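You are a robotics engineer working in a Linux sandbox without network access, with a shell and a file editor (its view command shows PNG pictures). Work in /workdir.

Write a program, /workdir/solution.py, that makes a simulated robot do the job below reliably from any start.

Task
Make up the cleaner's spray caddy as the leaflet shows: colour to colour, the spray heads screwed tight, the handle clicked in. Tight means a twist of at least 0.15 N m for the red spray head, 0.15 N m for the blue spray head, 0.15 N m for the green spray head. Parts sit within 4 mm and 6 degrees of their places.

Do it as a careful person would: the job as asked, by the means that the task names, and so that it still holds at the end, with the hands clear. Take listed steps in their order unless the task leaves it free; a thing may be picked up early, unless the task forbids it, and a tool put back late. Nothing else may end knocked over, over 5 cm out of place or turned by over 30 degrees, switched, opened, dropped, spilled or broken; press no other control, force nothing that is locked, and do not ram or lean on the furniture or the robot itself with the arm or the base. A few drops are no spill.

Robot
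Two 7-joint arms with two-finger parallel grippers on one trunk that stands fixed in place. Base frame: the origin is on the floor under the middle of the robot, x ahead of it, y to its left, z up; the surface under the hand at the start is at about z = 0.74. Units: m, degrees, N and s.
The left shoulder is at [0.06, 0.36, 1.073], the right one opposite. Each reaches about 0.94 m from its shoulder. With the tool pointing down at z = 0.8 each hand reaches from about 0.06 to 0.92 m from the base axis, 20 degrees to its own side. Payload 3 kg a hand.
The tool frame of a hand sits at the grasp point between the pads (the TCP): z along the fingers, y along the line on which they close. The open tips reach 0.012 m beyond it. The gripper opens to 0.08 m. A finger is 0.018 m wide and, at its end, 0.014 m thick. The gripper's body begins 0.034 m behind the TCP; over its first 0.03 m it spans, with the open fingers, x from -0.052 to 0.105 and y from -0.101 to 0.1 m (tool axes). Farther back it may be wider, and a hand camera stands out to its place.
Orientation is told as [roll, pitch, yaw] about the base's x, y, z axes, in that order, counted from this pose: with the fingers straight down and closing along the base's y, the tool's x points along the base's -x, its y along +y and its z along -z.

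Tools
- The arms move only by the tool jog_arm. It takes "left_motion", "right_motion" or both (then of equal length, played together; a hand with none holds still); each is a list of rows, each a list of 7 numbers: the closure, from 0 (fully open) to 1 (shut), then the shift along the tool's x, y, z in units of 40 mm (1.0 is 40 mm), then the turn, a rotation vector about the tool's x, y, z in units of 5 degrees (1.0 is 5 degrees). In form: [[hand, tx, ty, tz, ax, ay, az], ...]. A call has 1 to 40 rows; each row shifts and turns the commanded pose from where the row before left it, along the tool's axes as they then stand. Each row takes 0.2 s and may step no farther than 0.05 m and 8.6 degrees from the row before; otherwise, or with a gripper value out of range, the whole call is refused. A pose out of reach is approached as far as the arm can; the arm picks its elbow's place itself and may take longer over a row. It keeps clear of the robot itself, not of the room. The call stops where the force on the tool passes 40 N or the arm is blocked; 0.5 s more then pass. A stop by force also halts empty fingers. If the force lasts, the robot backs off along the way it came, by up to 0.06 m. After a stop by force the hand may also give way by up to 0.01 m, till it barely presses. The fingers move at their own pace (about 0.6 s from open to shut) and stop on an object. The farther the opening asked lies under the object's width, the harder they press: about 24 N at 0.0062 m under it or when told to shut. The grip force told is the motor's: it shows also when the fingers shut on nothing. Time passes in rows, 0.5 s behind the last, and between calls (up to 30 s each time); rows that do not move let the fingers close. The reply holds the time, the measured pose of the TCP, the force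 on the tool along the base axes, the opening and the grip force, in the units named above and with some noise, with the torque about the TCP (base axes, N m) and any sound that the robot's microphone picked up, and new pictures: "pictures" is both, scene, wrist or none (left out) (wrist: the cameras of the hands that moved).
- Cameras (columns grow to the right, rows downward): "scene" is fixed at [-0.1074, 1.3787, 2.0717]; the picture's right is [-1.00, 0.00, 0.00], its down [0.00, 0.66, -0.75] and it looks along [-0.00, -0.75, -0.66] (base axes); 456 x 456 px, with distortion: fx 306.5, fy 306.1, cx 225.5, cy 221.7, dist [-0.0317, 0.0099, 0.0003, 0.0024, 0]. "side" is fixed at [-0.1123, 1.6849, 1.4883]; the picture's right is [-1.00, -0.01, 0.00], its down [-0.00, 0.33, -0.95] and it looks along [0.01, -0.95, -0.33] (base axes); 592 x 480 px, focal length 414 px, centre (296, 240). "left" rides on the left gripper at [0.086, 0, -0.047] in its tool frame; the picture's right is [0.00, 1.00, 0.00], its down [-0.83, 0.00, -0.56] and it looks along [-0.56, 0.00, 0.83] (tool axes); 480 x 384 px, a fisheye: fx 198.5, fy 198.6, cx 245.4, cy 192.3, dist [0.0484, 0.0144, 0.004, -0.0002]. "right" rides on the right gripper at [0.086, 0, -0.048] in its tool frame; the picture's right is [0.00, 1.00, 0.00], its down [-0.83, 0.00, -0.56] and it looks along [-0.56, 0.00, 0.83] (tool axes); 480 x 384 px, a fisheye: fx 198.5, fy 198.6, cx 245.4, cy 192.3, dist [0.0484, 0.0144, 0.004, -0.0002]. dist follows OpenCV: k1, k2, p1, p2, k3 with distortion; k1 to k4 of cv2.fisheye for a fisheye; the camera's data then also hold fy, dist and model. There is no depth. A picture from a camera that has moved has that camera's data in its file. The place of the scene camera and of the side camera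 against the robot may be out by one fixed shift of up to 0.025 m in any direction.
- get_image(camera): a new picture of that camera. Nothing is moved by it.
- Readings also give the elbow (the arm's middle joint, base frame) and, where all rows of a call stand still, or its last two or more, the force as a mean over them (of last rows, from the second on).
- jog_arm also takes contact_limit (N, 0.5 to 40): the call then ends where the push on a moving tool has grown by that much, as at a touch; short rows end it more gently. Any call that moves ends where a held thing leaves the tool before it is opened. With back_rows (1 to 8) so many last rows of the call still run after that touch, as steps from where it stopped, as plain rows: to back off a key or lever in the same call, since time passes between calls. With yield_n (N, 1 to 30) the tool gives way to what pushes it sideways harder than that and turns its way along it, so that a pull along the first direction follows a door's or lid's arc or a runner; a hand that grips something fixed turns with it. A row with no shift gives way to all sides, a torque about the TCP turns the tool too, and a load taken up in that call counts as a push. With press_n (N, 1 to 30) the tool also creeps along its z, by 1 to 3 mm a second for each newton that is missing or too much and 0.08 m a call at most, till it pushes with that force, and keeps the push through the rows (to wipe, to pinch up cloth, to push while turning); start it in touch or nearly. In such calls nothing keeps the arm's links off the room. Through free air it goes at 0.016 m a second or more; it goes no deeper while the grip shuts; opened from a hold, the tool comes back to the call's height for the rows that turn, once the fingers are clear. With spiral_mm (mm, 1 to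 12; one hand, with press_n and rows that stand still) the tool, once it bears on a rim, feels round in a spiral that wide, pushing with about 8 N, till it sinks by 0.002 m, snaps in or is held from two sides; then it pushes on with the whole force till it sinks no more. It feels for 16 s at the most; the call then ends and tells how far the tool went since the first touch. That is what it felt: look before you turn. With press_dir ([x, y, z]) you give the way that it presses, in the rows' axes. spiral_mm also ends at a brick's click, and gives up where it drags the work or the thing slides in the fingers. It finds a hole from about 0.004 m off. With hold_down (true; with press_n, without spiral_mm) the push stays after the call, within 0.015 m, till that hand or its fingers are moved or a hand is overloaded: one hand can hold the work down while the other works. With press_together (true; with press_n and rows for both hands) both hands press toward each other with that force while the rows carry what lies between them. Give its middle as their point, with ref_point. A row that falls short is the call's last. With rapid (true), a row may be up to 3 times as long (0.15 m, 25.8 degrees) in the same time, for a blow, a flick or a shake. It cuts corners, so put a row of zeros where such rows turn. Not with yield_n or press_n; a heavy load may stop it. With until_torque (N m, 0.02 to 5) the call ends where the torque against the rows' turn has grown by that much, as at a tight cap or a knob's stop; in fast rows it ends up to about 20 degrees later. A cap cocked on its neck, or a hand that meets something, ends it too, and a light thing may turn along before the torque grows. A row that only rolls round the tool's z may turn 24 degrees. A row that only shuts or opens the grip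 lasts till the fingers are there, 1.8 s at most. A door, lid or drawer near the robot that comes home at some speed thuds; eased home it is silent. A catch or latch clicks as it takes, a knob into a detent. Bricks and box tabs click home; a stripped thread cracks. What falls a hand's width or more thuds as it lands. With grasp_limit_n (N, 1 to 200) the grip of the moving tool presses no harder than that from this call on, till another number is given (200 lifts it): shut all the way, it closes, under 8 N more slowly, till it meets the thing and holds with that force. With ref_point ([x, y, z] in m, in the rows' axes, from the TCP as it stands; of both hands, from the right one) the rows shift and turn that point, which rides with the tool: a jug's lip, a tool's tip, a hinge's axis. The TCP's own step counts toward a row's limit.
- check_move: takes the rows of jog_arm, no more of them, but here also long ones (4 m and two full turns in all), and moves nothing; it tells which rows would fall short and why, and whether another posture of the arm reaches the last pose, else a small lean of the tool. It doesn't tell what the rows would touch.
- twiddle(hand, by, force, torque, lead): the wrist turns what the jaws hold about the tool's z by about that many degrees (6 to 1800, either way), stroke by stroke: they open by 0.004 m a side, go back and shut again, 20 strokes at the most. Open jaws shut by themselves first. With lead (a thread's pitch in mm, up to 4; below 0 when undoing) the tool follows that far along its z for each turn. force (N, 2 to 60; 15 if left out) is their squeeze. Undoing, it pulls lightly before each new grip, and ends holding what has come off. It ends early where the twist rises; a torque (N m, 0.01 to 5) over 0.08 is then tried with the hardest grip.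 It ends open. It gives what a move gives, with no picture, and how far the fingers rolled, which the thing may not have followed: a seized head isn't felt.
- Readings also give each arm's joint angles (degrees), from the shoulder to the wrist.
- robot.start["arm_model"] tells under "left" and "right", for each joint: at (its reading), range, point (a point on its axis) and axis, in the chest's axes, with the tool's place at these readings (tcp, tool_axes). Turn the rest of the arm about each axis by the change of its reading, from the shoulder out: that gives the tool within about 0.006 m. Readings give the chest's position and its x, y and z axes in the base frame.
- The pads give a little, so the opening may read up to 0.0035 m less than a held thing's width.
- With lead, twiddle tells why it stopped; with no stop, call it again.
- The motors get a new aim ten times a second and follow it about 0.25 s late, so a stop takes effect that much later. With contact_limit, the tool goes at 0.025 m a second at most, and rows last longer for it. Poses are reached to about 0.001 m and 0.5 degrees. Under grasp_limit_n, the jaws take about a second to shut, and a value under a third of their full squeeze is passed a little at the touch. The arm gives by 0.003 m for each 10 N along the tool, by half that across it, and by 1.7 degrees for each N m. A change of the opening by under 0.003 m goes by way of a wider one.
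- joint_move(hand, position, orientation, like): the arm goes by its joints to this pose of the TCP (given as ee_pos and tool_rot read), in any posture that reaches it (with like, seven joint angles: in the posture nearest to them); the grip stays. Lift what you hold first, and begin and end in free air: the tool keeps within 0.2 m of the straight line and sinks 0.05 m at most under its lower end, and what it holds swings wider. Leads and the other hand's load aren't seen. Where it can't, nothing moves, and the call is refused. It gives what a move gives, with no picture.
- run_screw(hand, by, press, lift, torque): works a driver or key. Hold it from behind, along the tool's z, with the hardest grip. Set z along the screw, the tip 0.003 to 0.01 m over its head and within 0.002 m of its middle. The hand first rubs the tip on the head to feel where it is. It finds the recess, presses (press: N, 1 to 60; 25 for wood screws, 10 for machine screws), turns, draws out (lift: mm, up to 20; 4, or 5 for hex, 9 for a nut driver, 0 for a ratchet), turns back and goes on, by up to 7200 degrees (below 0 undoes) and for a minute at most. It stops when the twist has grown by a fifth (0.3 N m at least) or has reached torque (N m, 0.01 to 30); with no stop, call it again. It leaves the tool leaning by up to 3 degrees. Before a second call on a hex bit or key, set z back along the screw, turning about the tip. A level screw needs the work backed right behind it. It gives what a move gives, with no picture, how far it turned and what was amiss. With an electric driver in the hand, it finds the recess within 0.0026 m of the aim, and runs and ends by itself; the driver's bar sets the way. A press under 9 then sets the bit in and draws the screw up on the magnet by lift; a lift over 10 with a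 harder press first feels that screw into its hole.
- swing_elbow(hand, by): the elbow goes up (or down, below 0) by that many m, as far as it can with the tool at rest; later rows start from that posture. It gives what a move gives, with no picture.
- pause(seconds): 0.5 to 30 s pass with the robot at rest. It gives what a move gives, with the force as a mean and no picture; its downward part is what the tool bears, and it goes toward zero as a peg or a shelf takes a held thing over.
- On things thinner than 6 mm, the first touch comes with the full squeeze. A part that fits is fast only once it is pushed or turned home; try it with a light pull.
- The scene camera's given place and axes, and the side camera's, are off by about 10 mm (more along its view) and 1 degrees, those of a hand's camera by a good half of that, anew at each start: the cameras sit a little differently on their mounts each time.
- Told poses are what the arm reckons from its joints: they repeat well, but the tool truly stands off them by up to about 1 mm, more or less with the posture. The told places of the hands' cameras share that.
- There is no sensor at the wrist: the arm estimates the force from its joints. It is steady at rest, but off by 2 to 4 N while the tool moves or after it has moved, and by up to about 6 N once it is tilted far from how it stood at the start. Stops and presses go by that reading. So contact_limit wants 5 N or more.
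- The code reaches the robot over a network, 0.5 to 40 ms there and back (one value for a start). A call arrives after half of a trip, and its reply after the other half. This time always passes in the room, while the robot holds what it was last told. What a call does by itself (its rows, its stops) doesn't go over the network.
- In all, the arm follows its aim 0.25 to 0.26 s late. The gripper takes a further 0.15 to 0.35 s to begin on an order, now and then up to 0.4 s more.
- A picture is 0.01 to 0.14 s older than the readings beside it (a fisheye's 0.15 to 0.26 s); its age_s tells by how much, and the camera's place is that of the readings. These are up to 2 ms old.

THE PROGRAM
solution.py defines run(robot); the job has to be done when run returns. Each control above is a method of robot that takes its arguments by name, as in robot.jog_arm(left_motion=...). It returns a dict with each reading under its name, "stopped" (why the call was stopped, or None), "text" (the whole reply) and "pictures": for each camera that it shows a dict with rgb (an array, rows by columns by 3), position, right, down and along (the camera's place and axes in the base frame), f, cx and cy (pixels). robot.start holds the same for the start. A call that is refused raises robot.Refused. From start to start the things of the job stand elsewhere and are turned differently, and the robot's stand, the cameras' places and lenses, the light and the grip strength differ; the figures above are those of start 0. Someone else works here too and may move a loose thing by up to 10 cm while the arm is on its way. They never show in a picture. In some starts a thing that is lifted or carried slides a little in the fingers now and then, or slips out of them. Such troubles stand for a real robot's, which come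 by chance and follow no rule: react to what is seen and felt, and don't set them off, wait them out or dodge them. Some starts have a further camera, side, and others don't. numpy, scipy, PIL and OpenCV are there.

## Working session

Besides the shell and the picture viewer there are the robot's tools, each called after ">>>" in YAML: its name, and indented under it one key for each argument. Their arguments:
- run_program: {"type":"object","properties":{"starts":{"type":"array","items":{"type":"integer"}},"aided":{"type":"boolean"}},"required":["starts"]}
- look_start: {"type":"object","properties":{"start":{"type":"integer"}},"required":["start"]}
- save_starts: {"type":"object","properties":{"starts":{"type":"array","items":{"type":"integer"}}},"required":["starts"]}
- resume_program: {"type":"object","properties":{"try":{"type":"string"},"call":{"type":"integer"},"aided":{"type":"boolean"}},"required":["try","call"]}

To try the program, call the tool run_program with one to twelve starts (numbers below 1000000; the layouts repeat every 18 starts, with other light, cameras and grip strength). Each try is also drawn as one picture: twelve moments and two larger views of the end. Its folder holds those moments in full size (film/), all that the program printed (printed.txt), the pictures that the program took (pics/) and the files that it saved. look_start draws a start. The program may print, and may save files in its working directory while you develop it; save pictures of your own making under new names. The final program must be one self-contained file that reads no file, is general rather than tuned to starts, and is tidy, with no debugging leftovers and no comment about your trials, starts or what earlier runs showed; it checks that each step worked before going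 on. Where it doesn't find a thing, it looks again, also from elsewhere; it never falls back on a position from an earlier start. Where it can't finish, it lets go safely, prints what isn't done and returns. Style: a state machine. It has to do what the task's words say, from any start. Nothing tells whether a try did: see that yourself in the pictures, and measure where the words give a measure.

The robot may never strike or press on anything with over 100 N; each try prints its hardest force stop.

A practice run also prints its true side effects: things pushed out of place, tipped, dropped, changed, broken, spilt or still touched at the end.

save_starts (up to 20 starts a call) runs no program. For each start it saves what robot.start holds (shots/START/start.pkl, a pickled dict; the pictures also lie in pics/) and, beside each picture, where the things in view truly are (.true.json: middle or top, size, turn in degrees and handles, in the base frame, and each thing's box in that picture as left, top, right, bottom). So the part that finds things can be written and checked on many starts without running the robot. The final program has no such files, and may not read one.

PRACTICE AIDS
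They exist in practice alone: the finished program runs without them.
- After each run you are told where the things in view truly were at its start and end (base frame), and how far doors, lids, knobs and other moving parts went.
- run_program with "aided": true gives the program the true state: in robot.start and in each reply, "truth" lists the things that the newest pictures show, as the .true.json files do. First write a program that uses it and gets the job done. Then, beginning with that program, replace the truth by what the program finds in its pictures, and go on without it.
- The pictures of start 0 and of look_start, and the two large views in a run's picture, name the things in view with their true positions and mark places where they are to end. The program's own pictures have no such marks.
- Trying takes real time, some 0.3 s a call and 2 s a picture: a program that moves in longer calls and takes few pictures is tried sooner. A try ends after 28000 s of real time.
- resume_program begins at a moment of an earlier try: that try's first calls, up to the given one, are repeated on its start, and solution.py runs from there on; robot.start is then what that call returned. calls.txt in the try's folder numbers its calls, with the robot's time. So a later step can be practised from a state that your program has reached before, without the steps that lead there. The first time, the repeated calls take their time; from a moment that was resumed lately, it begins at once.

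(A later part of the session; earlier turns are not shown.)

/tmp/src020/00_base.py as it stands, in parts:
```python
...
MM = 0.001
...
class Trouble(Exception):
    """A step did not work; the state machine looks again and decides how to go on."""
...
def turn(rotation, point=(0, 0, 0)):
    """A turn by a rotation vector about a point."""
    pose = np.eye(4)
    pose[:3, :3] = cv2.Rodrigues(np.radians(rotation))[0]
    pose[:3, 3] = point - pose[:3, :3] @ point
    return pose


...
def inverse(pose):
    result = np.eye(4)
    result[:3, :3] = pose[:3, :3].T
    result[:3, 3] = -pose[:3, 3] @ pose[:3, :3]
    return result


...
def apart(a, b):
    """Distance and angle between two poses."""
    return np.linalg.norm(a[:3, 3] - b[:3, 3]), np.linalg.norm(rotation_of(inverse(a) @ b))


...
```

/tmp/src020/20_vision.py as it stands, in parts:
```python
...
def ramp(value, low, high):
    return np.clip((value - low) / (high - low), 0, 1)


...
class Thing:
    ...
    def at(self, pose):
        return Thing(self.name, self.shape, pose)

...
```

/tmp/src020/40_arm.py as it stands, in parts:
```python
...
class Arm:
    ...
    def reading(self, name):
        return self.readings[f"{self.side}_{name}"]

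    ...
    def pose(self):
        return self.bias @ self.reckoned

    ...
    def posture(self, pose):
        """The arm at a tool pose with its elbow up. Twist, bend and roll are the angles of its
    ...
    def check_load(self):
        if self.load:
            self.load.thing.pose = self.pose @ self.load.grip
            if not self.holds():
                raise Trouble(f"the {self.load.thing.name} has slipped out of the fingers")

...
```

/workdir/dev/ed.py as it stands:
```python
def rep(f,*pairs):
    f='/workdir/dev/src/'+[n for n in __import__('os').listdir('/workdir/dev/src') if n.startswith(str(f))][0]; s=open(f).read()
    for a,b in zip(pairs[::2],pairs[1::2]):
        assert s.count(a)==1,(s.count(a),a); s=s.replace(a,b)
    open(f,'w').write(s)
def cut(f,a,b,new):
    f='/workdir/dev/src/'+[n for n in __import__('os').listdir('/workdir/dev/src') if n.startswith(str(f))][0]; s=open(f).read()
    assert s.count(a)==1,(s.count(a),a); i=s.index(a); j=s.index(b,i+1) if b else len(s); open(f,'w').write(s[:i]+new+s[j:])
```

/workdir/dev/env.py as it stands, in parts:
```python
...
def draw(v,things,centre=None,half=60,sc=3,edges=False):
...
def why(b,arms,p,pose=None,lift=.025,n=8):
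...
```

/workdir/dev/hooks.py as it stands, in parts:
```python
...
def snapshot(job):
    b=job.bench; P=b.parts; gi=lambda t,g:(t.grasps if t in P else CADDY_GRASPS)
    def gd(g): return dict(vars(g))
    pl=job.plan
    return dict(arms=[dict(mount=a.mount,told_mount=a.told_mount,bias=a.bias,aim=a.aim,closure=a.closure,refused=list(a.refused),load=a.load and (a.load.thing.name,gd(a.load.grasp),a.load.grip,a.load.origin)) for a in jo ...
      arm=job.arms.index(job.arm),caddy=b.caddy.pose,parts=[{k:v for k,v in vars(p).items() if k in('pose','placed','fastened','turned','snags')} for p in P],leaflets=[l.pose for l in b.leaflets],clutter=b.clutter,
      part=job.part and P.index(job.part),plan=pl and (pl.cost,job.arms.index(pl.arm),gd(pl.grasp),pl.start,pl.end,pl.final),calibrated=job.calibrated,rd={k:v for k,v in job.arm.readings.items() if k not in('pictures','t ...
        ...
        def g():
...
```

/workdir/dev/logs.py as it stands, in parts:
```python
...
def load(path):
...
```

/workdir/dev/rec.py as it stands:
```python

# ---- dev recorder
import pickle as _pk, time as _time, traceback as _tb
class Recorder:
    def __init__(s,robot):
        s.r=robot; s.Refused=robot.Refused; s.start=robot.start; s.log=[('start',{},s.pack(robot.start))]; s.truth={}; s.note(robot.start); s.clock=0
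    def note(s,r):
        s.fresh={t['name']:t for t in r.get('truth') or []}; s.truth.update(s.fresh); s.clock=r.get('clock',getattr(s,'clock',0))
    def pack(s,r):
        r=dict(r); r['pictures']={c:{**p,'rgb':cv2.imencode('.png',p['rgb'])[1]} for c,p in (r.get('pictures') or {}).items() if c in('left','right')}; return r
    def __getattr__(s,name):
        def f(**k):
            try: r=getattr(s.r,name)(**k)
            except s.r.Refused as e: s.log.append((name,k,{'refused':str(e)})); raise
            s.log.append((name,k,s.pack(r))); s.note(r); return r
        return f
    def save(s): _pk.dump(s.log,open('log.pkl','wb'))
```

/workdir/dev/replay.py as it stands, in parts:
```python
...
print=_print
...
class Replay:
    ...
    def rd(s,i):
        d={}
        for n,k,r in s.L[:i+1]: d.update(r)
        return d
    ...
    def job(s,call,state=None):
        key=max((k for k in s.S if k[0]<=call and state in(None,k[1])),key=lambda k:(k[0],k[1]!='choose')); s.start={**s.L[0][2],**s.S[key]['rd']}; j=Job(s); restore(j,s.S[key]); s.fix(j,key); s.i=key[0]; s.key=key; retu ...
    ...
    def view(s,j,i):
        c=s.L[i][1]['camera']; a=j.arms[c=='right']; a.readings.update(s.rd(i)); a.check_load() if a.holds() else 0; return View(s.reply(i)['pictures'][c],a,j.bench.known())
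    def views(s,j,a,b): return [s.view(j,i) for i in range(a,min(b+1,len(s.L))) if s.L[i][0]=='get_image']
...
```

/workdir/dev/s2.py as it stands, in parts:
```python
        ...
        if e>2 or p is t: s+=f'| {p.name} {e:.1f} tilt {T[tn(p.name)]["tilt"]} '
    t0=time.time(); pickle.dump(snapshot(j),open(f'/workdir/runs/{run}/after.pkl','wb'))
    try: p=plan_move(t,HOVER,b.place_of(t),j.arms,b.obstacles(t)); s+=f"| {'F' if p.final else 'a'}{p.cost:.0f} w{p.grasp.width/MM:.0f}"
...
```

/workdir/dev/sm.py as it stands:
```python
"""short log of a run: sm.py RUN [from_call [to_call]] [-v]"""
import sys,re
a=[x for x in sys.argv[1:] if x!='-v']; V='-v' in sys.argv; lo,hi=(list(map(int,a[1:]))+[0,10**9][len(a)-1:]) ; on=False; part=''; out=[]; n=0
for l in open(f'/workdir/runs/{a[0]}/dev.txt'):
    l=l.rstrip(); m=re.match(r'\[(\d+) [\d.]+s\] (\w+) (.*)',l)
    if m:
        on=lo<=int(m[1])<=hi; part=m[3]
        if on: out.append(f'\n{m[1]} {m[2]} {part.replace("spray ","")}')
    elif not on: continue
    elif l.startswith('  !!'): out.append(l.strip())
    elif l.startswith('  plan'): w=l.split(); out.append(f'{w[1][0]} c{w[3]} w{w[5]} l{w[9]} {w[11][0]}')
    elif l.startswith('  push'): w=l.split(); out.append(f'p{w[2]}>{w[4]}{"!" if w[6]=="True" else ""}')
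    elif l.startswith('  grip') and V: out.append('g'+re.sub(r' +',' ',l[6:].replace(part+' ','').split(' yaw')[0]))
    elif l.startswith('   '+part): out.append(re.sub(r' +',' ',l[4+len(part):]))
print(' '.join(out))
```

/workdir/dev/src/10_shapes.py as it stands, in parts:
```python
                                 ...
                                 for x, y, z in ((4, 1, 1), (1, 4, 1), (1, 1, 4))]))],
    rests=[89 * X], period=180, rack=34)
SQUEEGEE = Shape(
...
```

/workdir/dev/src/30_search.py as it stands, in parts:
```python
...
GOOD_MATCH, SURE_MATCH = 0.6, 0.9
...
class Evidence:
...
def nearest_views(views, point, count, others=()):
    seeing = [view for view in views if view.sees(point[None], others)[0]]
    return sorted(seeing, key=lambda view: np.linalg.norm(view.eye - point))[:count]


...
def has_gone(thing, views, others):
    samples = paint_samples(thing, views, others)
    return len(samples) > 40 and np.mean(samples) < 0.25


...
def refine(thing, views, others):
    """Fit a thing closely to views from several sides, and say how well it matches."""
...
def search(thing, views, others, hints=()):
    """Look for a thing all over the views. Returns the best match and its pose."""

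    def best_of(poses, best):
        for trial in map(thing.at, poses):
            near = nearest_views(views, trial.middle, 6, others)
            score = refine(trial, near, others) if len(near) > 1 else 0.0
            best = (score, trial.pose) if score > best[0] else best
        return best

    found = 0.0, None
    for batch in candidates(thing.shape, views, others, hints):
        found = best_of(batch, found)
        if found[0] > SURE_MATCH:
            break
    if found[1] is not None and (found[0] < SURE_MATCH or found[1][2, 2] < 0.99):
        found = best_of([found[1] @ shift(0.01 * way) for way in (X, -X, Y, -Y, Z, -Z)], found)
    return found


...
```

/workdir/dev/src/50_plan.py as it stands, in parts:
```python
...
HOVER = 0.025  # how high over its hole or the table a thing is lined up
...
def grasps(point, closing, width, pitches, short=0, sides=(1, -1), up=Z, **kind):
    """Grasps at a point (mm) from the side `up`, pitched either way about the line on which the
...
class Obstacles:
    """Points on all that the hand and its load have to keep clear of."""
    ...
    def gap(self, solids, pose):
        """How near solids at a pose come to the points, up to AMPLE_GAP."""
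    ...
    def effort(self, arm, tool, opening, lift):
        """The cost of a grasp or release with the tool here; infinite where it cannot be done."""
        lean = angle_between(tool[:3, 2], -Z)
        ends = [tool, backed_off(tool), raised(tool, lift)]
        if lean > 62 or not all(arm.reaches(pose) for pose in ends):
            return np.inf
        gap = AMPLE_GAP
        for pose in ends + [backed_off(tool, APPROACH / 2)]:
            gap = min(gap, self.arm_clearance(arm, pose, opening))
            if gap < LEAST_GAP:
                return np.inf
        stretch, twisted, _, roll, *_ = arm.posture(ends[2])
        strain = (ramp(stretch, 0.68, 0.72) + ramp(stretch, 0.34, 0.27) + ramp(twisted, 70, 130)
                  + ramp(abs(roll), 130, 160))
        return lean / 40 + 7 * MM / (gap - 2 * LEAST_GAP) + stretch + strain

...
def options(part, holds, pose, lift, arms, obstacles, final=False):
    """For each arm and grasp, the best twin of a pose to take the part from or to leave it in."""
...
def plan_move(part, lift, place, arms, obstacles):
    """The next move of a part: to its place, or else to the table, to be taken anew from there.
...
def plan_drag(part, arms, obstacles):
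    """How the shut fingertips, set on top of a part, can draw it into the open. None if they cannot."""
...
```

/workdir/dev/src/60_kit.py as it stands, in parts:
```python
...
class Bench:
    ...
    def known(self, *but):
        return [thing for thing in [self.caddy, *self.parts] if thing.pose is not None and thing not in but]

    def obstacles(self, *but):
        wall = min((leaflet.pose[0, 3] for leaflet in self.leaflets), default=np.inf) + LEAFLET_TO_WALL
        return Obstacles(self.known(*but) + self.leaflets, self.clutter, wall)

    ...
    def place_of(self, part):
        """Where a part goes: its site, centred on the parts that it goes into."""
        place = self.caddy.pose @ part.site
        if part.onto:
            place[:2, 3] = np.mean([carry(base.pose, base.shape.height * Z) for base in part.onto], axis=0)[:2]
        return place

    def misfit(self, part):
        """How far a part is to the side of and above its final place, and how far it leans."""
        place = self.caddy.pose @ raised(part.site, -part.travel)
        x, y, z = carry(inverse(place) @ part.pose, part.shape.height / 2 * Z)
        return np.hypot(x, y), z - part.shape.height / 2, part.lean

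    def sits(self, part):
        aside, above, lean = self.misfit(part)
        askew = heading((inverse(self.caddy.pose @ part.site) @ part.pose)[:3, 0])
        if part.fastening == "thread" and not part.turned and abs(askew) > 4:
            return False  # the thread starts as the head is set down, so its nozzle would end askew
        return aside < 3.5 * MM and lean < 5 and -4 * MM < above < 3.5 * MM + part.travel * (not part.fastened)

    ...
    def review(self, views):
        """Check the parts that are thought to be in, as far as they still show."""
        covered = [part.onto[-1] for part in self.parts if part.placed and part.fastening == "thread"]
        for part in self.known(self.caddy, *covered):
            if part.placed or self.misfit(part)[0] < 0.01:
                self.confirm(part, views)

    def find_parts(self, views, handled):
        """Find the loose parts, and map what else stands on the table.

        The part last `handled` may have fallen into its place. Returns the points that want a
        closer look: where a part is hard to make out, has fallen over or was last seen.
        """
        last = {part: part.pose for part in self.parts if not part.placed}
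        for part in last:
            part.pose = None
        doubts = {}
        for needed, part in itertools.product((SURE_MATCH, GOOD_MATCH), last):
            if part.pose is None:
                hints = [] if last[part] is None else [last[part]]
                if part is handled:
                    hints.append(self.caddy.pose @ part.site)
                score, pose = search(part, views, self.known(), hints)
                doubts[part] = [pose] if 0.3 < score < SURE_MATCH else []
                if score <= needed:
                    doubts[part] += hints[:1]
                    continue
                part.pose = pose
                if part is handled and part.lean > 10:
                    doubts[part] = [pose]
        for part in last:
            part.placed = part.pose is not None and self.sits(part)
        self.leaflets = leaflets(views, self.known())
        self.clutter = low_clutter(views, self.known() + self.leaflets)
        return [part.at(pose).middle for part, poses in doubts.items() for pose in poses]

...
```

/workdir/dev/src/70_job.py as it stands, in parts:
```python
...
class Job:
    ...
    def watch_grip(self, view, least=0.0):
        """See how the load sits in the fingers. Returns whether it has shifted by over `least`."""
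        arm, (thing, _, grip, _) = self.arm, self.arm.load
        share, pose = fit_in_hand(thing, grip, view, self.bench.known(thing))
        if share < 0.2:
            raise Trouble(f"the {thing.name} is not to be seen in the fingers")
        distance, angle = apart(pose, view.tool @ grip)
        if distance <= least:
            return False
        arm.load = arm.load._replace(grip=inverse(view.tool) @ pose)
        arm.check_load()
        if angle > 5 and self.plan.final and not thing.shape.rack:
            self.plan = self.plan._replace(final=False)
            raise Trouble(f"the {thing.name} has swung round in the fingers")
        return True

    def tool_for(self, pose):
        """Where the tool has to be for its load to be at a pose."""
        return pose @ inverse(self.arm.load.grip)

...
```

>>> run_program:
  starts: [37,38,41,42,43,48,49,50,51,52]
  aided: true

```text
start 37: the program ran to its end; ended at 2378 s after 1549 calls; force stops 0; side effects: none; picture: runs/026_start37/film.png
truly, at the start (base frame, m): spray caddy middle [0.536, 0.05, 0.761], turned 47.0 degrees; red label bottle middle [0.658, 0.281, 0.806], turned 75.0 degrees; red refill middle [0.722, -0.175, 0.803], turned -90.0 degrees; blue label bottle middle [0.769, 0.206, 0.806], turned -170.0 degrees; blue refill middle [0.592, -0.175, 0.803], turned -90.0 degrees; green label bottle middle [0.523, 0.368, 0.806], turned 27.0 degrees; green refill middle [0.658, -0.175, 0.803], turned -90.0 degrees; keyboard brush middle [0.787, -0.175, 0.81], turned -90.0 degrees; small yellow squeegee middle [0.8, -0.26, 0.801], turned 0.0 degrees; red spray head middle [0.674, 0.423, 0.769], turned 70.0 degrees; blue spray head middle [0.797, 0.437, 0.769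], turned -91.0 degrees; green spray head middle [0.791, 0.088, 0.769], turned -8.0 degrees; black carrying handle middle [0.645, -0.26, 0.817], turned 0.0 degrees; thumb nut middle [0.625, 0.49, 0.748], turned 90.0 degrees; thumb nut middle [0.685, 0.49, 0.748], turned 90.0 degrees; white charger middle [0.64, 0.57, 0.775], turned 0.0 degrees
truly, at the end (base frame, m): 
PUT_IN: the green spray head has slipped out of the fingers
PUT_IN: the handle has slipped out of the fingers
PICK: the handle is no longer where it was
PUT_IN: the handle does not go in
PUT_IN: the handle does not go in
PUT_IN: the handle does not go in
PUT_IN: the handle does not go in
PUT_IN: the handle does not go in
PUT_IN: the handle does not go in
PICK: the handle is no longer where it was
PUT_IN: the handle does not go in
PUT_IN: the handle does not go in
PUT_IN: the handle does not go in
 dev cap

start 38: the program ran to its end; ended at 1343 s after 677 calls; force stops 0; side effects: none; picture: runs/026_start38/film.png
truly, at the start (base frame, m): spray caddy middle [0.545, 0.039, 0.761], turned -163.0 degrees; red label bottle middle [0.656, 0.216, 0.806], turned -18.0 degrees; red refill middle [0.673, -0.175, 0.803], turned -90.0 degrees; blue label bottle middle [0.753, 0.248, 0.806], turned -46.0 degrees; blue refill middle [0.543, -0.175, 0.803], turned -90.0 degrees; green label bottle middle [0.425, 0.218, 0.806], turned -56.0 degrees; green refill middle [0.608, -0.175, 0.803], turned -90.0 degrees; keyboard brush middle [0.738, -0.175, 0.81], turned -90.0 degrees; small yellow squeegee middle [0.75, -0.26, 0.801], turned 0.0 degrees; red spray head middle [0.909, 0.305, 0.769], turned -85.0 degrees; blue spray head middle [0.697, 0.291, 0.755], turned 140.0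 degrees; green spray head middle [0.528, 0.256, 0.769], turned 104.0 degrees; black carrying handle middle [0.595, -0.26, 0.817], turned 0.0 degrees; thumb nut middle [0.575, 0.49, 0.748], turned 90.0 degrees; thumb nut middle [0.635, 0.49, 0.748], turned 90.0 degrees
truly, at the end (base frame, m): spray caddy middle [0.545, 0.039, 0.761], turned -163.0 degrees; red label bottle middle [0.638, 0.111, 0.812], turned -74.0 degrees; blue label bottle middle [0.533, 0.078, 0.812], turned 106.0 degrees; green label bottle middle [0.428, 0.046, 0.812], turned 106.0 degrees; keyboard brush middle [0.668, 0.017, 0.811], turned -139.0 degrees; small yellow squeegee middle [0.466, -0.044, 0.802], turned 17.0 degrees; red spray head middle [0.634, 0.124, 0.894], turned -162.0 degrees; blue spray head middle [0.53, 0.092, 0.894], turned -164.0 degrees; green spray head middle [0.424, 0.059, 0.894], turned -160.0 degrees; black carrying handle middle [0.552, 0.017, 0.824], turned 17.0 degrees; white charger middle [0.59, 0.57, 0.775], turned 0.0 degrees; thumb nut middle [0.575, 0.49, 0.748], turned 90.0 degrees; black charger middle [0.665, 0.57, 0.78], turned 0.0 degrees; thumb nut middle [0.635, 0.49, 0.748], turned 90.0 degrees
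SET_ASIDE: the blue spray head has slipped out of the fingers
PUT_IN: the handle has slipped out of the fingers
The caddy is made up.

start 41: the program ran to its end; ended at 1406 s after 595 calls; force stops 0; side effects: none; picture: runs/026_start41/film.png
truly, at the start (base frame, m): spray caddy middle [0.514, -0.016, 0.761], turned -101.0 degrees; red label bottle middle [0.737, 0.049, 0.806], turned -31.0 degrees; red refill middle [0.672, -0.225, 0.803], turned -90.0 degrees; blue label bottle middle [0.685, 0.18, 0.806], turned -116.0 degrees; blue refill middle [0.542, -0.225, 0.803], turned -90.0 degrees; green label bottle middle [0.433, 0.233, 0.806], turned 153.0 degrees; green refill middle [0.608, -0.225, 0.803], turned -90.0 degrees; keyboard brush middle [0.737, -0.225, 0.81], turned -90.0 degrees; small yellow squeegee middle [0.75, -0.31, 0.801], turned 0.0 degrees; red spray head middle [0.554, 0.209, 0.769], turned 154.0 degrees; blue spray head middle [0.614, 0.369, 0.755], turned -84.0 degrees; green spray head middle [0.909, 0.233, 0.769], turned 76.0 degrees; black carrying handle middle [0.595, -0.31, 0.817], turned 0.0 degrees; thumb nut middle [0.575, 0.44, 0.748], turned 90.0 degrees; thumb nut middle [0.636, 0.442, 0.748], turned 95.0 degrees
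truly, at the end (base frame, m): spray caddy middle [0.514, -0.015, 0.761], turned -101.0 degrees; red label bottle middle [0.495, 0.101, 0.812], turned 169.0 degrees; red refill middle [0.495, 0.101, 0.837], turned 85.0 degrees; blue label bottle middle [0.474, -0.007, 0.812], turned 79.0 degrees; blue refill middle [0.473, -0.008, 0.837], turned -82.0 degrees; green label bottle middle [0.453, -0.116, 0.812], turned 79.0 degrees; green refill middle [0.453, -0.116, 0.837], turned -69.0 degrees; keyboard brush middle [0.737, -0.225, 0.81], turned -90.0 degrees; small yellow squeegee middle [0.75, -0.31, 0.801], turned 0.0 degrees; red spray head middle [0.481, 0.103, 0.9], turned -99.0 degrees; blue spray head middle [0.614, 0.369, 0.755], turned -84.0 degrees; green spray head middle [0.909, 0.233, 0.769], turned 76.0 degrees; black carrying handle middle [0.595, -0.31, 0.817], turned 0.0 degrees; white charger middle [0.59, 0.52, 0.775], turned 0.0 degrees; thumb nut middle [0.575, 0.44, 0.748], turned 90.0 degrees; leaflet middle [0.928, -0.039, 0.873], turned -91.0 degrees
PICK: the red spray head is no longer where it was
SET_ASIDE: the red spray head has slipped out of the fingers
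PUT_IN: the red spray head is not seen to sit in its place
SURVEY: the red refill is not to be seen
SURVEY: the red refill is not to be seen
SURVEY: the red refill is not to be seen
SURVEY: the red refill is not to be seen
 dev cap

start 42: the program ran to its end; ended at 2277 s after 981 calls; force stops 0; side effects: none; picture: runs/026_start42/film.png
truly, at the start (base frame, m): spray caddy middle [0.72, -0.029, 0.761], turned -85.0 degrees; red label bottle middle [0.554, 0.0, 0.806], turned 24.0 degrees; red refill middle [0.773, -0.225, 0.803], turned -90.0 degrees; blue label bottle middle [0.843, 0.234, 0.806], turned 37.0 degrees; blue refill middle [0.643, -0.225, 0.803], turned -90.0 degrees; green label bottle middle [0.64, 0.206, 0.806], turned -135.0 degrees; green refill middle [0.708, -0.225, 0.803], turned -90.0 degrees; keyboard brush middle [0.838, -0.225, 0.81], turned -90.0 degrees; small yellow squeegee middle [0.85, -0.31, 0.801], turned 0.0 degrees; red spray head middle [0.71, 0.392, 0.755], turned 93.0 degrees; blue spray head middle [0.47, 0.262, 0.769], turned -16.0 degrees; green spray head middle [0.749, 0.202, 0.769], turned -47.0 degrees; black carrying handle middle [0.695, -0.31, 0.817], turned 0.0 degrees; thumb nut middle [0.675, 0.441, 0.748], turned 92.0 degrees; thumb nut middle [0.735, 0.44, 0.748], turned 90.0 degrees; white charger middle [0.69, 0.52, 0.775], turned 0.0 degrees
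truly, at the end (base frame, m): spray caddy middle [0.72, -0.029, 0.761], turned -85.0 degrees; red label bottle middle [0.669, 0.078, 0.812], turned -87.0 degrees; red refill middle [0.669, 0.078, 0.837], turned -66.0 degrees; blue label bottle middle [0.679, -0.032, 0.812], turned 93.0 degrees; blue refill middle [0.678, -0.032, 0.837], turned 88.0 degrees; green label bottle middle [0.688, -0.142, 0.812], turned -87.0 degrees; green refill middle [0.688, -0.141, 0.837], turned 158.0 degrees; keyboard brush middle [0.838, -0.225, 0.81], turned -90.0 degrees; small yellow squeegee middle [0.85, -0.31, 0.801], turned 0.0 degrees; red spray head middle [0.656, 0.077, 0.894], turned -86.0 degrees; blue spray head middle [0.665, -0.033, 0.894], turned -84.0 degrees; green spray head middle [0.674, -0.143, 0.894], turned -86.0 degrees; black carrying handle middle [0.92, -0.07, 0.803], turned -114.0 degrees; leaflet middle [1.022, -0.016, 0.873], turned -89.0 degrees
SET_ASIDE: the red spray head has slipped out of the fingers
PUT_IN: the handle has slipped out of the fingers
PICK: no grasp brings the handle to its place
DRAG: no hand gets at the handle
DRAG: no hand gets at the handle
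DRAG: no hand gets at the handle
DRAG: no hand gets at the handle
DRAG: no hand gets at the handle
DRAG: no hand gets at the handle
DRAG: no hand gets at the handle
DRAG: no hand gets at the handle
 dev cap

start 43: the program ran to its end; ended at 1416 s after 744 calls; force stops 0; side effects: none; picture: runs/026_start43/film.png
truly, at the start (base frame, m): spray caddy middle [0.503, -0.049, 0.761], turned 148.0 degrees; red label bottle middle [0.388, 0.287, 0.806], turned 63.0 degrees; red refill middle [0.723, -0.225, 0.803], turned -90.0 degrees; blue label bottle middle [0.606, 0.193, 0.806], turned 83.0 degrees; blue refill middle [0.593, -0.225, 0.803], turned -90.0 degrees; green label bottle middle [0.413, 0.153, 0.806], turned -141.0 degrees; green refill middle [0.658, -0.225, 0.803], turned -90.0 degrees; keyboard brush middle [0.788, -0.225, 0.81], turned -90.0 degrees; small yellow squeegee middle [0.8, -0.31, 0.801], turned 0.0 degrees; red spray head middle [0.786, 0.163, 0.769], turned -87.0 degrees; blue spray head middle [0.775, 0.061, 0.769], turned 176.0 degrees; green spray head middle [0.842, 0.237, 0.769], turned 91.0 degrees; black carrying handle middle [0.645, -0.31, 0.817], turned 0.0 degrees; thumb nut middle [0.625, 0.44, 0.748], turned 90.0 degrees; thumb nut middle [0.685, 0.44, 0.748], turned 90.0 degrees; yellow network insert middle [0.745, 0.44, 0.755], turned -90.0 degrees
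truly, at the end (base frame, m): spray caddy middle [0.503, -0.049, 0.761], turned 148.0 degrees; red label bottle middle [0.618, -0.073, 0.812], turned 56.0 degrees; red refill middle [0.619, -0.073, 0.837], turned -42.0 degrees; blue label bottle middle [0.525, -0.014, 0.812], turned 56.0 degrees; blue refill middle [0.525, -0.014, 0.837], turned 27.0 degrees; green label bottle middle [0.432, 0.044, 0.812], turned -124.0 degrees; green refill middle [0.432, 0.045, 0.837], turned -21.0 degrees; keyboard brush middle [0.565, -0.156, 0.811], turned -92.0 degrees; small yellow squeegee middle [0.389, -0.044, 0.802], turned -32.0 degrees; red spray head middle [0.625, -0.061, 0.894], turned 150.0 degrees; blue spray head middle [0.532, -0.003, 0.894], turned 149.0 degrees; green spray head middle [0.439, 0.056, 0.894], turned 149.0 degrees; black carrying handle middle [0.491, -0.069, 0.824], turned -32.0 degrees; white charger middle [0.64, 0.52, 0.775], turned 0.0 degrees; thumb nut middle [0.625, 0.44, 0.748], turned 90.0 degrees
PUT_IN: the red spray head has slipped out of the fingers
PUT_IN: the green spray head does not go in
PUT_IN: the handle has slipped out of the fingers
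The caddy is made up.

start 48: the program ran to its end; ended at 1635 s after 777 calls; force stops 0; side effects: none; picture: runs/026_start48/film.png
truly, at the start (base frame, m): spray caddy middle [0.602, -0.112, 0.761], turned -4.0 degrees; red label bottle middle [0.446, 0.038, 0.806], turned -23.0 degrees; red refill middle [0.772, -0.275, 0.803], turned -90.0 degrees; blue label bottle middle [0.845, 0.162, 0.806], turned 156.0 degrees; blue refill middle [0.642, -0.275, 0.803], turned -90.0 degrees; green label bottle middle [0.695, 0.042, 0.806], turned -45.0 degrees; green refill middle [0.708, -0.275, 0.803], turned -90.0 degrees; keyboard brush middle [0.838, -0.275, 0.81], turned -90.0 degrees; small yellow squeegee middle [0.85, -0.36, 0.801], turned 0.0 degrees; red spray head middle [0.643, 0.172, 0.769], turned 123.0 degrees; blue spray head middle [0.745, 0.347, 0.755], turned -86.0 degrees; green spray head middle [0.895, 0.34, 0.755], turned 49.0 degrees; black carrying handle middle [0.695, -0.36, 0.817], turned 0.0 degrees; thumb nut middle [0.675, 0.39, 0.748], turned 90.0 degrees; thumb nut middle [0.733, 0.393, 0.748], turned 89.0 degrees; white charger middle [0.69, 0.47, 0.775], turned 0.0 degrees
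truly, at the end (base frame, m): spray caddy middle [0.602, -0.111, 0.761], turned -4.0 degrees; red label bottle middle [0.49, -0.145, 0.812], turned -95.0 degrees; red refill middle [0.49, -0.145, 0.837], turned -132.0 degrees; blue label bottle middle [0.599, -0.152, 0.812], turned 175.0 degrees; blue refill middle [0.6, -0.152, 0.837], turned -36.0 degrees; green label bottle middle [0.709, -0.16, 0.812], turned -5.0 degrees; green refill middle [0.709, -0.161, 0.837], turned 84.0 degrees; keyboard brush middle [0.496, -0.047, 0.811], turned 50.0 degrees; small yellow squeegee middle [0.706, -0.062, 0.802], turned 176.0 degrees; red spray head middle [0.489, -0.159, 0.894], turned -4.0 degrees; blue spray head middle [0.598, -0.166, 0.894], turned -4.0 degrees; green spray head middle [0.708, -0.174, 0.894], turned -3.0 degrees; black carrying handle middle [0.604, -0.089, 0.824], turned -4.0 degrees
PICK: no grasp brings the green spray head to its place
SET_ASIDE: the green spray head has slipped out of the fingers
SET_ASIDE: the green spray head has slipped out of the fingers
PUT_IN: the handle has slipped out of the fingers
The caddy is made up.

start 49: the program ran to its end; ended at 480 s after 231 calls; force stops 0; side effects: none; picture: runs/026_start49/film.png
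truly, at the start (base frame, m): spray caddy middle [0.613, -0.14, 0.761], turned -93.0 degrees; red label bottle middle [0.762, -0.189, 0.806], turned 135.0 degrees; red refill middle [0.673, -0.375, 0.803], turned -90.0 degrees; blue label bottle middle [0.442, -0.022, 0.806], turned 147.0 degrees; blue refill middle [0.543, -0.375, 0.803], turned -90.0 degrees; green label bottle middle [0.476, -0.127, 0.806], turned -147.0 degrees; green refill middle [0.608, -0.375, 0.803], turned -90.0 degrees; keyboard brush middle [0.738, -0.375, 0.81], turned -90.0 degrees; small yellow squeegee middle [0.75, -0.46, 0.801], turned 0.0 degrees; red spray head middle [0.432, 0.211, 0.769], turned 63.0 degrees; blue spray head middle [0.797, 0.203, 0.769], turned 69.0 degrees; green spray head middle [0.41, 0.09, 0.769], turned -24.0 degrees; black carrying handle middle [0.595, -0.46, 0.817], turned 0.0 degrees; thumb nut middle [0.575, 0.29, 0.748], turned 90.0 degrees; thumb nut middle [0.635, 0.29, 0.748], turned 90.0 degrees; yellow network insert middle [0.695, 0.29, 0.755], turned -90.0 degrees
truly, at the end (base frame, m): spray caddy middle [0.613, -0.14, 0.761], turned -93.0 degrees; red label bottle middle [0.578, -0.027, 0.812], turned -3.0 degrees; red refill middle [0.436, 0.372, 0.749], turned 101.0 degrees; blue label bottle middle [0.572, -0.138, 0.812], turned -92.0 degrees; blue refill middle [0.543, -0.375, 0.803], turned -90.0 degrees; green label bottle middle [0.567, -0.248, 0.812], turned 178.0 degrees; green refill middle [0.608, -0.375, 0.803], turned -90.0 degrees; keyboard brush middle [0.738, -0.375, 0.81], turned -90.0 degrees; small yellow squeegee middle [0.75, -0.46, 0.801], turned 0.0 degrees; red spray head middle [0.432, 0.211, 0.769], turned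 63.0 degrees; blue spray head middle [0.797, 0.203, 0.769], turned 69.0 degrees; green spray head middle [0.41, 0.09, 0.769], turned -24.0 degrees; black carrying handle middle [0.595, -0.46, 0.817], turned 0.0 degrees; white charger middle [0.59, 0.37, 0.775], turned 0.0 degrees; socket trough middle [0.58, 0.62, 0.766], turned -90.0 degrees
PUT_IN: the red refill has slipped out of the fingers
SET_ASIDE: the red refill is not to be seen in the fingers
RECOVER: the red refill is not to be seen in the fingers
RECOVER: the red refill is not to be seen in the fingers
RECOVER: the red refill is not to be seen in the fingers
RECOVER: the red refill is not to be seen in the fingers
RECOVER: the red refill is not to be seen in the fingers
RECOVER: the red refill is not to be seen in the fingers
RECOVER: the red refill is not to be seen in the fingers
RECOVER: the red refill is not to be seen in the fingers
RECOVER: the red refill is not to be seen in the fingers
RECOVER: the red refill is not to be seen in the fingers
RECOVER: the red refill is not to be seen in the fingers
RECOVER: the red refill is not to be seen in the fingers
Not done: red refill, blue refill, green refill, red spray head, blue spray head, green spray head, handle, squeegee, brush.

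start 50: the program ran to its end; ended at 1555 s after 754 calls; force stops 0; side effects: none; picture: runs/026_start50/film.png
truly, at the start (base frame, m): spray caddy middle [0.62, -0.093, 0.761], turned -180.0 degrees; red label bottle middle [0.431, 0.208, 0.806], turned 135.0 degrees; red refill middle [0.722, -0.225, 0.803], turned -90.0 degrees; blue label bottle middle [0.795, 0.212, 0.806], turned -25.0 degrees; blue refill middle [0.592, -0.225, 0.803], turned -90.0 degrees; green label bottle middle [0.639, 0.17, 0.806], turned 18.0 degrees; green refill middle [0.658, -0.225, 0.803], turned -90.0 degrees; keyboard brush middle [0.787, -0.225, 0.81], turned -90.0 degrees; small yellow squeegee middle [0.8, -0.31, 0.801], turned 0.0 degrees; red spray head middle [0.774, 0.392, 0.755], turned 99.0 degrees; blue spray head middle [0.74, 0.066, 0.769], turned 134.0 degrees; green spray head middle [0.867, 0.384, 0.769], turned -81.0 degrees; black carrying handle middle [0.645, -0.31, 0.817], turned 0.0 degrees
truly, at the end (base frame, m): spray caddy middle [0.62, -0.093, 0.761], turned 180.0 degrees; red label bottle middle [0.729, -0.053, 0.812], turned -180.0 degrees; red refill middle [0.73, -0.052, 0.837], turned -34.0 degrees; blue label bottle middle [0.62, -0.052, 0.812], turned -2.0 degrees; blue refill middle [0.62, -0.053, 0.837], turned 77.0 degrees; green label bottle middle [0.51, -0.052, 0.812], turned 88.0 degrees; green refill middle [0.51, -0.052, 0.837], turned 18.0 degrees; keyboard brush middle [0.729, -0.15, 0.811], turned -142.0 degrees; small yellow squeegee middle [0.52, -0.151, 0.802], turned 0.0 degrees; red spray head middle [0.729, -0.039, 0.894], turned -178.0 degrees; blue spray head middle [0.619, -0.039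, 0.894], turned -178.0 degrees; green spray head middle [0.51, -0.039, 0.894], turned 179.0 degrees; black carrying handle middle [0.62, -0.116, 0.824], turned 0.0 degrees; white charger middle [0.64, 0.52, 0.775], turned 0.0 degrees; thumb nut middle [0.625, 0.44, 0.748], turned 90.0 degrees
PUT_IN: the blue spray head has slipped out of the fingers
SET_ASIDE: the right arm did not get there: it was held back
RECOVER: the right arm did not get there: it was held back
PUT_IN: the handle has slipped out of the fingers
The caddy is made up.

start 51: the program ran to its end; ended at 1258 s after 638 calls; force stops 0; side effects: none; picture: runs/026_start51/film.png
truly, at the start (base frame, m): spray caddy middle [0.796, -0.106, 0.761], turned 104.0 degrees; red label bottle middle [0.613, 0.132, 0.806], turned -152.0 degrees; red refill middle [0.773, -0.325, 0.803], turned -90.0 degrees; blue label bottle middle [0.792, 0.144, 0.806], turned -111.0 degrees; blue refill middle [0.643, -0.325, 0.803], turned -90.0 degrees; green label bottle middle [0.571, -0.012, 0.806], turned 156.0 degrees; green refill middle [0.708, -0.325, 0.803], turned -90.0 degrees; keyboard brush middle [0.838, -0.325, 0.81], turned -90.0 degrees; small yellow squeegee middle [0.85, -0.41, 0.801], turned 0.0 degrees; red spray head middle [0.578, 0.219, 0.769], turned 106.0 degrees; blue spray head middle [0.791, 0.283, 0.769], turned -89.0 degrees; green spray head middle [0.923, 0.158, 0.769], turned 86.0 degrees; black carrying handle middle [0.695, -0.41, 0.817], turned 0.0 degrees; thumb nut middle [0.675, 0.34, 0.748], turned 90.0 degrees
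truly, at the end (base frame, m): spray caddy middle [0.721, -0.086, 0.761], turned 105.0 degrees; red label bottle middle [0.789, -0.182, 0.812], turned 103.0 degrees; red refill middle [0.788, -0.182, 0.837], turned -50.0 degrees; blue label bottle middle [0.761, -0.076, 0.812], turned -77.0 degrees; blue refill middle [0.761, -0.075, 0.837], turned 21.0 degrees; green label bottle middle [0.733, 0.031, 0.812], turned 103.0 degrees; green refill middle [0.732, 0.031, 0.837], turned -7.0 degrees; keyboard brush middle [0.694, -0.207, 0.811], turned 13.0 degrees; small yellow squeegee middle [0.64, -0.004, 0.802], turned -75.0 degrees; red spray head middle [0.802, -0.179, 0.894], turned 104.0 degrees; blue spray head middle [0.774, -0.072, 0.894], turned 108.0 degrees; green spray head middle [0.746, 0.035, 0.894], turned 107.0 degrees; black carrying handle middle [0.699, -0.092, 0.824], turned 105.0 degrees
SET_ASIDE: the blue spray head has slipped out of the fingers
PUT_IN: the handle has slipped out of the fingers
The caddy is made up.

start 52: the program ran to its end; ended at 1319 s after 656 calls; force stops 0; side effects: none; picture: runs/026_start52/film.png
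truly, at the start (base frame, m): spray caddy middle [0.515, -0.061, 0.761], turned 168.0 degrees; red label bottle middle [0.603, 0.22, 0.806], turned 173.0 degrees; red refill middle [0.722, -0.225, 0.803], turned -90.0 degrees; blue label bottle middle [0.854, 0.341, 0.806], turned -56.0 degrees; blue refill middle [0.592, -0.225, 0.803], turned -90.0 degrees; green label bottle middle [0.6, 0.131, 0.806], turned 79.0 degrees; green refill middle [0.658, -0.225, 0.803], turned -90.0 degrees; keyboard brush middle [0.787, -0.225, 0.81], turned -90.0 degrees; small yellow squeegee middle [0.8, -0.31, 0.801], turned 0.0 degrees; red spray head middle [0.525, 0.369, 0.769], turned 110.0 degrees; blue spray head middle [0.785, 0.044, 0.769], turned 69.0 degrees; green spray head middle [0.727, 0.37, 0.769], turned -99.0 degrees; black carrying handle middle [0.645, -0.31, 0.817], turned 0.0 degrees; thumb nut middle [0.625, 0.44, 0.748], turned 90.0 degrees; thumb nut middle [0.685, 0.44, 0.748], turned 90.0 degrees; white charger middle [0.64, 0.52, 0.775], turned 0.0 degrees
truly, at the end (base frame, m): spray caddy middle [0.515, -0.061, 0.761], turned 168.0 degrees; red label bottle middle [0.631, -0.044, 0.812], turned 76.0 degrees; red refill middle [0.631, -0.044, 0.837], turned -67.0 degrees; blue label bottle middle [0.523, -0.021, 0.812], turned -104.0 degrees; blue refill middle [0.523, -0.021, 0.837], turned -51.0 degrees; green label bottle middle [0.416, 0.002, 0.812], turned 166.0 degrees; green refill middle [0.416, 0.002, 0.837], turned 15.0 degrees; keyboard brush middle [0.61, -0.14, 0.811], turned -153.0 degrees; small yellow squeegee middle [0.405, -0.096, 0.802], turned -12.0 degrees; red spray head middle [0.634, -0.03, 0.894], turned 168.0 degrees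; blue spray head middle [0.526, -0.007, 0.894], turned 168.0 degrees; green spray head middle [0.418, 0.016, 0.894], turned 169.0 degrees; black carrying handle middle [0.51, -0.083, 0.824], turned -12.0 degrees; white charger middle [0.64, 0.52, 0.775], turned 0.0 degrees; thumb nut middle [0.625, 0.44, 0.748], turned 90.0 degrees
SET_ASIDE: the green spray head has slipped out of the fingers
PUT_IN: the handle has slipped out of the fingers
The caddy is made up.
```

```bash
cd /workdir/dev; python3 sm.py 026_start49 95 190 -v | cut -c1-330 | tail -7; python3 sm.py 026_start50 | grep -B1 -A1 "held back" | cut -c1-250; python3 sm.py 026_start37 -v | grep -A5 "handle.*slipped" | cut -c1-620
```

```text
106 PICK red refill p45.0>45.0 r c2.6 w11 l0 T err [-0. -1. 0.8] tilt 0.4/0 yaw 176.4/-90.0 foot 0.828 
118 PUT_IN red refill !! [119] the red refill has slipped out of the fingers err [-40.8 17. 185.4] tilt 0.3/89 yaw -92.1/-175.0 foot 0.772 
119 RECOVER red refill err [-40.8 17. 7. ] tilt 0.3/89 yaw -92.1/-175.0 foot 0.772 
121 SURVEY red refill err [ 0.3 -0.9 -0.4] tilt 89.0/89 yaw -174.7/-175.0 foot 0.772 
174 PICK red refill p45.0>45.1 r c23.0 w6 l26 F err [ 0.2 -0.2 -0.5] tilt 88.9/89 yaw -174.4/-176.0 foot 0.797 
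186 SET_ASIDE red refill !! [188] the red refill is not to be seen in the fingers err [-0.3 0. 1.6] tilt 84.4/86 yaw 135.3/130.0 foot 0.808 
188 RECOVER red refill !! [191] the red refill is not to be seen in the fingers err [ 0.4 -0. 2.1] tilt 84.7/87 yaw 134.6/129.0 foot 0.809
361 PICK blue head p45.0>45.7 r c14.5 w33 l52 F err [-0.9 -0.6 0.8] tilt 179.9/180 yaw -91.7/88.0 foot 0.764 
375 SET_ASIDE blue head !! [378] the right arm did not get there: it was held back err [-1.8 -0.8 1.2] tilt 96.5/97 yaw 135.0/-43.0 foot 0.75 
378 RECOVER blue head !! [379] the right arm did not get there: it was held back err [-1.6 -1.4 1.4] tilt 97.0/97 yaw 135.0/-44.0 foot 0.792 
379 RECOVER blue head p11.0>4.0! err [6. 2. 0.3] tilt 97.0/97 yaw 135.0/-36.0 foot 0.735 
464 PUT_IN handle !! [468] the handle has slipped out of the fingers err [-203.4 -31.2 194.9] tilt 0.2/180 yaw -133.3/-109.0 foot 0.74 
468 RECOVER handle err [-2.034e+02 -3.120e+01 1.000e-01] tilt 0.2/180 yaw -133.3/-109.0 foot 0.74 
470 SURVEY handle err [-0.6 0.2 0.3] tilt 0.4/180 yaw 71.2/-109.0 foot 0.74 
526 PICK handle !! [533] the handle is no longer where it was l c1.9 w18 l0 T err [-0.6 0.2 0.3] tilt 0.4/180 yaw 71.2/-109.0 foot 0.74 
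533 RECOVER handle err [-0.6 0.2 0.3] tilt 0.4/180 yaw 71.2/-109.0 foot 0.74 
535 SURVEY handle err [-0.5 0.4 -0.6] tilt 0.1/180 yaw 71.5/-109.0 foot 0.74 
```

```bash
cd /workdir/dev; python3 - <<'E'
from ed import *
rep(10,"rests=[89 * X], period=180, rack=34)","rests=[89 * X, 180 * X], period=180, rack=34)")
rep(30,"""    if found[1] is not None and (found[0] < SURE_MATCH or found[1][2, 2] < 0.99):
""","""    if found[1] is None:
        return found
    found = best_of([found[1] @ turn(180 * X, thing.shape.middle)], found)
    if found[0] < SURE_MATCH or found[1][2, 2] < 0.99:
""")
rep(60,"""        covered = [part.onto[-1] for part in self.parts if part.placed and part.fastening == "thread"]
""","""        covered = [part.onto[-1] for part in self.known(self.caddy)
                   if part.fastening == "thread" and self.misfit(part)[0] < 0.01]
""",
"""        for part in last:
            part.placed = part.pose is not None and self.sits(part)
""","""        for part, pose in last.items():
            if part.pose is None and pose is not None:  # it may be in its place, under another part
                part.pose = pose
                if not self.sits(part) or has_gone(part, views, self.known(part)):
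                    part.pose = None
            part.placed = part.pose is not None and self.sits(part)
""")
cut(70,"        if share < 0.2:\n","    def tool_for(",'''        distance, angle = apart(pose, view.tool @ grip)
        shifted = share > 0.2 and distance > least
        if shifted:
            arm.load = arm.load._replace(grip=inverse(view.tool) @ pose)
            arm.check_load()
        if self.plan.final and (share < 0.2 or angle > 5 and not thing.shape.rack):
            self.plan = self.plan._replace(final=False)
            raise Trouble(f"the {thing.name} no longer sits in the fingers as it should")
        return shifted

''')
E
cat > p6.py <<'E'
from replay import *
R=Replay('026_start42'); c=[c for c,s in sorted(R.S) if s=='pick'][-1]; j=R.job(c,'pick'); b=j.bench; t=j.part; O=b.obstacles(t)
print(t.pose[:3],t.middle); why(b,j.arms[::-1],t,n=5); v=R.views(j,c-5,c)[-2]; A=draw(v,[t],t.middle,100,2)
R=Replay('026_start37'); j=R.job(526,'pick'); V=R.views(j,470,526); t=j.part; O=j.bench.known(t); u=t.at(t.pose); print(refine(u,nearest_views(V,t.middle,6,O),O)); s,P=search(t,V,O); print(s,t.at(P).lean); t.pose=P
p=plan_move(t,HOVER,j.bench.place_of(t),j.arms,j.bench.obstacles(t)); print(p and (p.cost,p.final,t.at(p.end).lean))
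R=Replay('026_start49'); j=R.job(186); v=R.views(j,186,188)[-1]; B=cv2.resize(draw(v,[j.part],None,100,1),(500,400))
cv2.imwrite('/tmp/a.png',np.hstack([A,B])[...,::-1])
R=Replay('026_start50'); j=R.job(375)
for i in range(376,381):
    j.arm.readings.update(R.rd(i)); print(i,R.L[i][0],j.arm.reading('joint angles'),np.round(j.arm.posture(j.arm.pose)[:4],2))
E
OMP_NUM_THREADS=1 python3 p6.py | cut -c1-150
```

```text
[[ 0.41 -0.72  0.56  0.88]
 [ 0.91  0.33 -0.24 -0.05]
 [-0.01  0.61  0.79  0.75]] [ 0.92 -0.07  0.8 ]
    g67 w14 lean 53 gap 5.1 ('brush', 4, 0) r: st 0.709 roll 44 ac [-23, 16, -1, -5]
    g66 w14 lean 53 gap 2.4 ('caddy', 5, 0) r: st 0.709 roll -136 ac [-23, 16, -1, -5]
    g121 w14 lean 53 gap 2.4 ('caddy', 5, 0) r: st 0.709 roll -136 ac [-23, 16, -1, -5]
    g120 w14 lean 53 gap 5.1 ('brush', 4, 0) r: st 0.709 roll 44 ac [-23, 16, -1, -5]
    g55 w14 lean 33 gap 2.5 ('clutter', 3, 0) r: st 0.713 roll 70 ac [-19, 14, 3, 1]
0.889549300904722
1.1918390925946771 179.99999774112726
None
376 jog_arm [40.9, 44.2, -3.8, 108.3, -61.6, -6.9, 56.6] [  0.51   0.9   -9.74 -44.3 ]
377 get_image [40.9, 44.2, -3.8, 108.3, -61.6, -6.9, 56.6] [  0.51   0.9   -9.74 -44.3 ]
378 jog_arm [43.9, 46.2, -7.0, 106.6, -61.1, -8.5, 58.3] [  0.52  25.48  -9.7  -69.47]
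379 jog_arm [35.2, 39.6, 3.3, 111.0, -59.3, -2.3, 52.0] [  0.51   6.88  -6.8  -51.94]
380 jog_arm [25.5, 33.8, 14.7, 114.2, -56.2, 3.9, 45.8] [  0.5    3.02  -2.17 -48.33]
```

View /tmp/a.png

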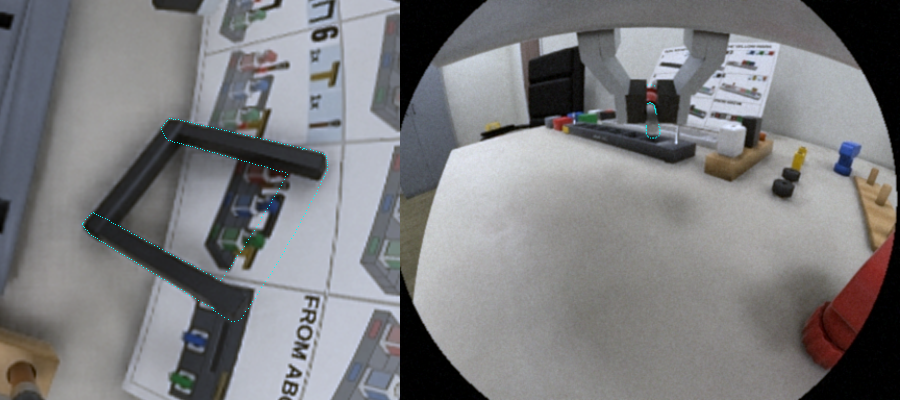

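```bash
cd /workdir/dev; python3 - <<'E'
from ed import *
rep(50,"""        stretch, twisted, _, roll, *_ = arm.posture(ends[2])
""","""        stretch, twisted, bend, roll, *_ = arm.posture(ends[2])
""","+ ramp(abs(roll), 130, 160))","+ 3 * ramp(bend, 10, -10) + ramp(abs(roll), 130, 160))")
E
cat > p6.py <<'E'
from replay import *
def show(o): return ' '.join(f"{a.side[0]}{t.grasps.index(g)}w{g.width/MM:.0f}:{v.cost:.1f}" for (a,g),v in sorted(o.items(),key=lambda kv:kv[1].cost)[:8])
for run in('026_start42','026_start37'):
    R=Replay(run); K=sorted(R.S); c=[c for c,s in K if s=='pick'][-1] if '42' in run else 526; j=R.job(c,'pick'); b=j.bench; t=j.part; V=R.views(j,max(k for k,s in K if s=='survey' and k<c),c)
    b.find_parts(V,t); O=b.obstacles(t); print(t.lean,t.middle,[Obstacles([l]).gap(t.shape.solids,t.pose)/MM for l in b.leaflets],show(options(t,t.grasps,t.pose,HOVER,j.arms,O))); why(b,j.arms[::-1 if '42' in run else 1],t,n=3)
    p=plan_drag(t,j.arms,O); print('drag',p and (p.end-p.start)[:2,3]); pickle.dump(snapshot(j),open(f'/workdir/runs/{run}/after.pkl','wb'))
E
OMP_NUM_THREADS=1 python3 p6.py | cut -c1-190
```

```text
143.27050700049742 [ 0.92 -0.07  0.8 ] [np.float64(-0.9893238071685788)] 
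    g122 w14 lean 33 gap 8.6 ('brush', 4, 2) r: st 0.707 roll 66 ac [-37, 9, -15, -16]
    g77 w14 lean 33 gap 8.6 ('brush', 4, 2) r: st 0.707 roll 66 ac [-37, 9, -15, -16]
    g85 w14 lean 53 gap 4.7 ('brush', 4, 0) r: st 0.711 roll -135 ac [-14, 23, 6, 3]
drag [-0.04 -0.02]
179.99999774112726 [0.72 0.1  0.81] [25.0] 
    g61 w14 lean 45 gap -28.5 ('green spray head', 4, 0) l: st 0.615 roll -122 ac [-29, -26, -28, -30]
    g60 w14 lean 45 gap -28.5 ('green spray head', 4, 0) l: st 0.615 roll 58 ac [-29, -26, -28, -30]
    g117 w14 lean 45 gap -28.5 ('green spray head', 4, 0) l: st 0.615 roll 58 ac [-29, -26, -28, -30]
drag [-0.06 -0.16]
```

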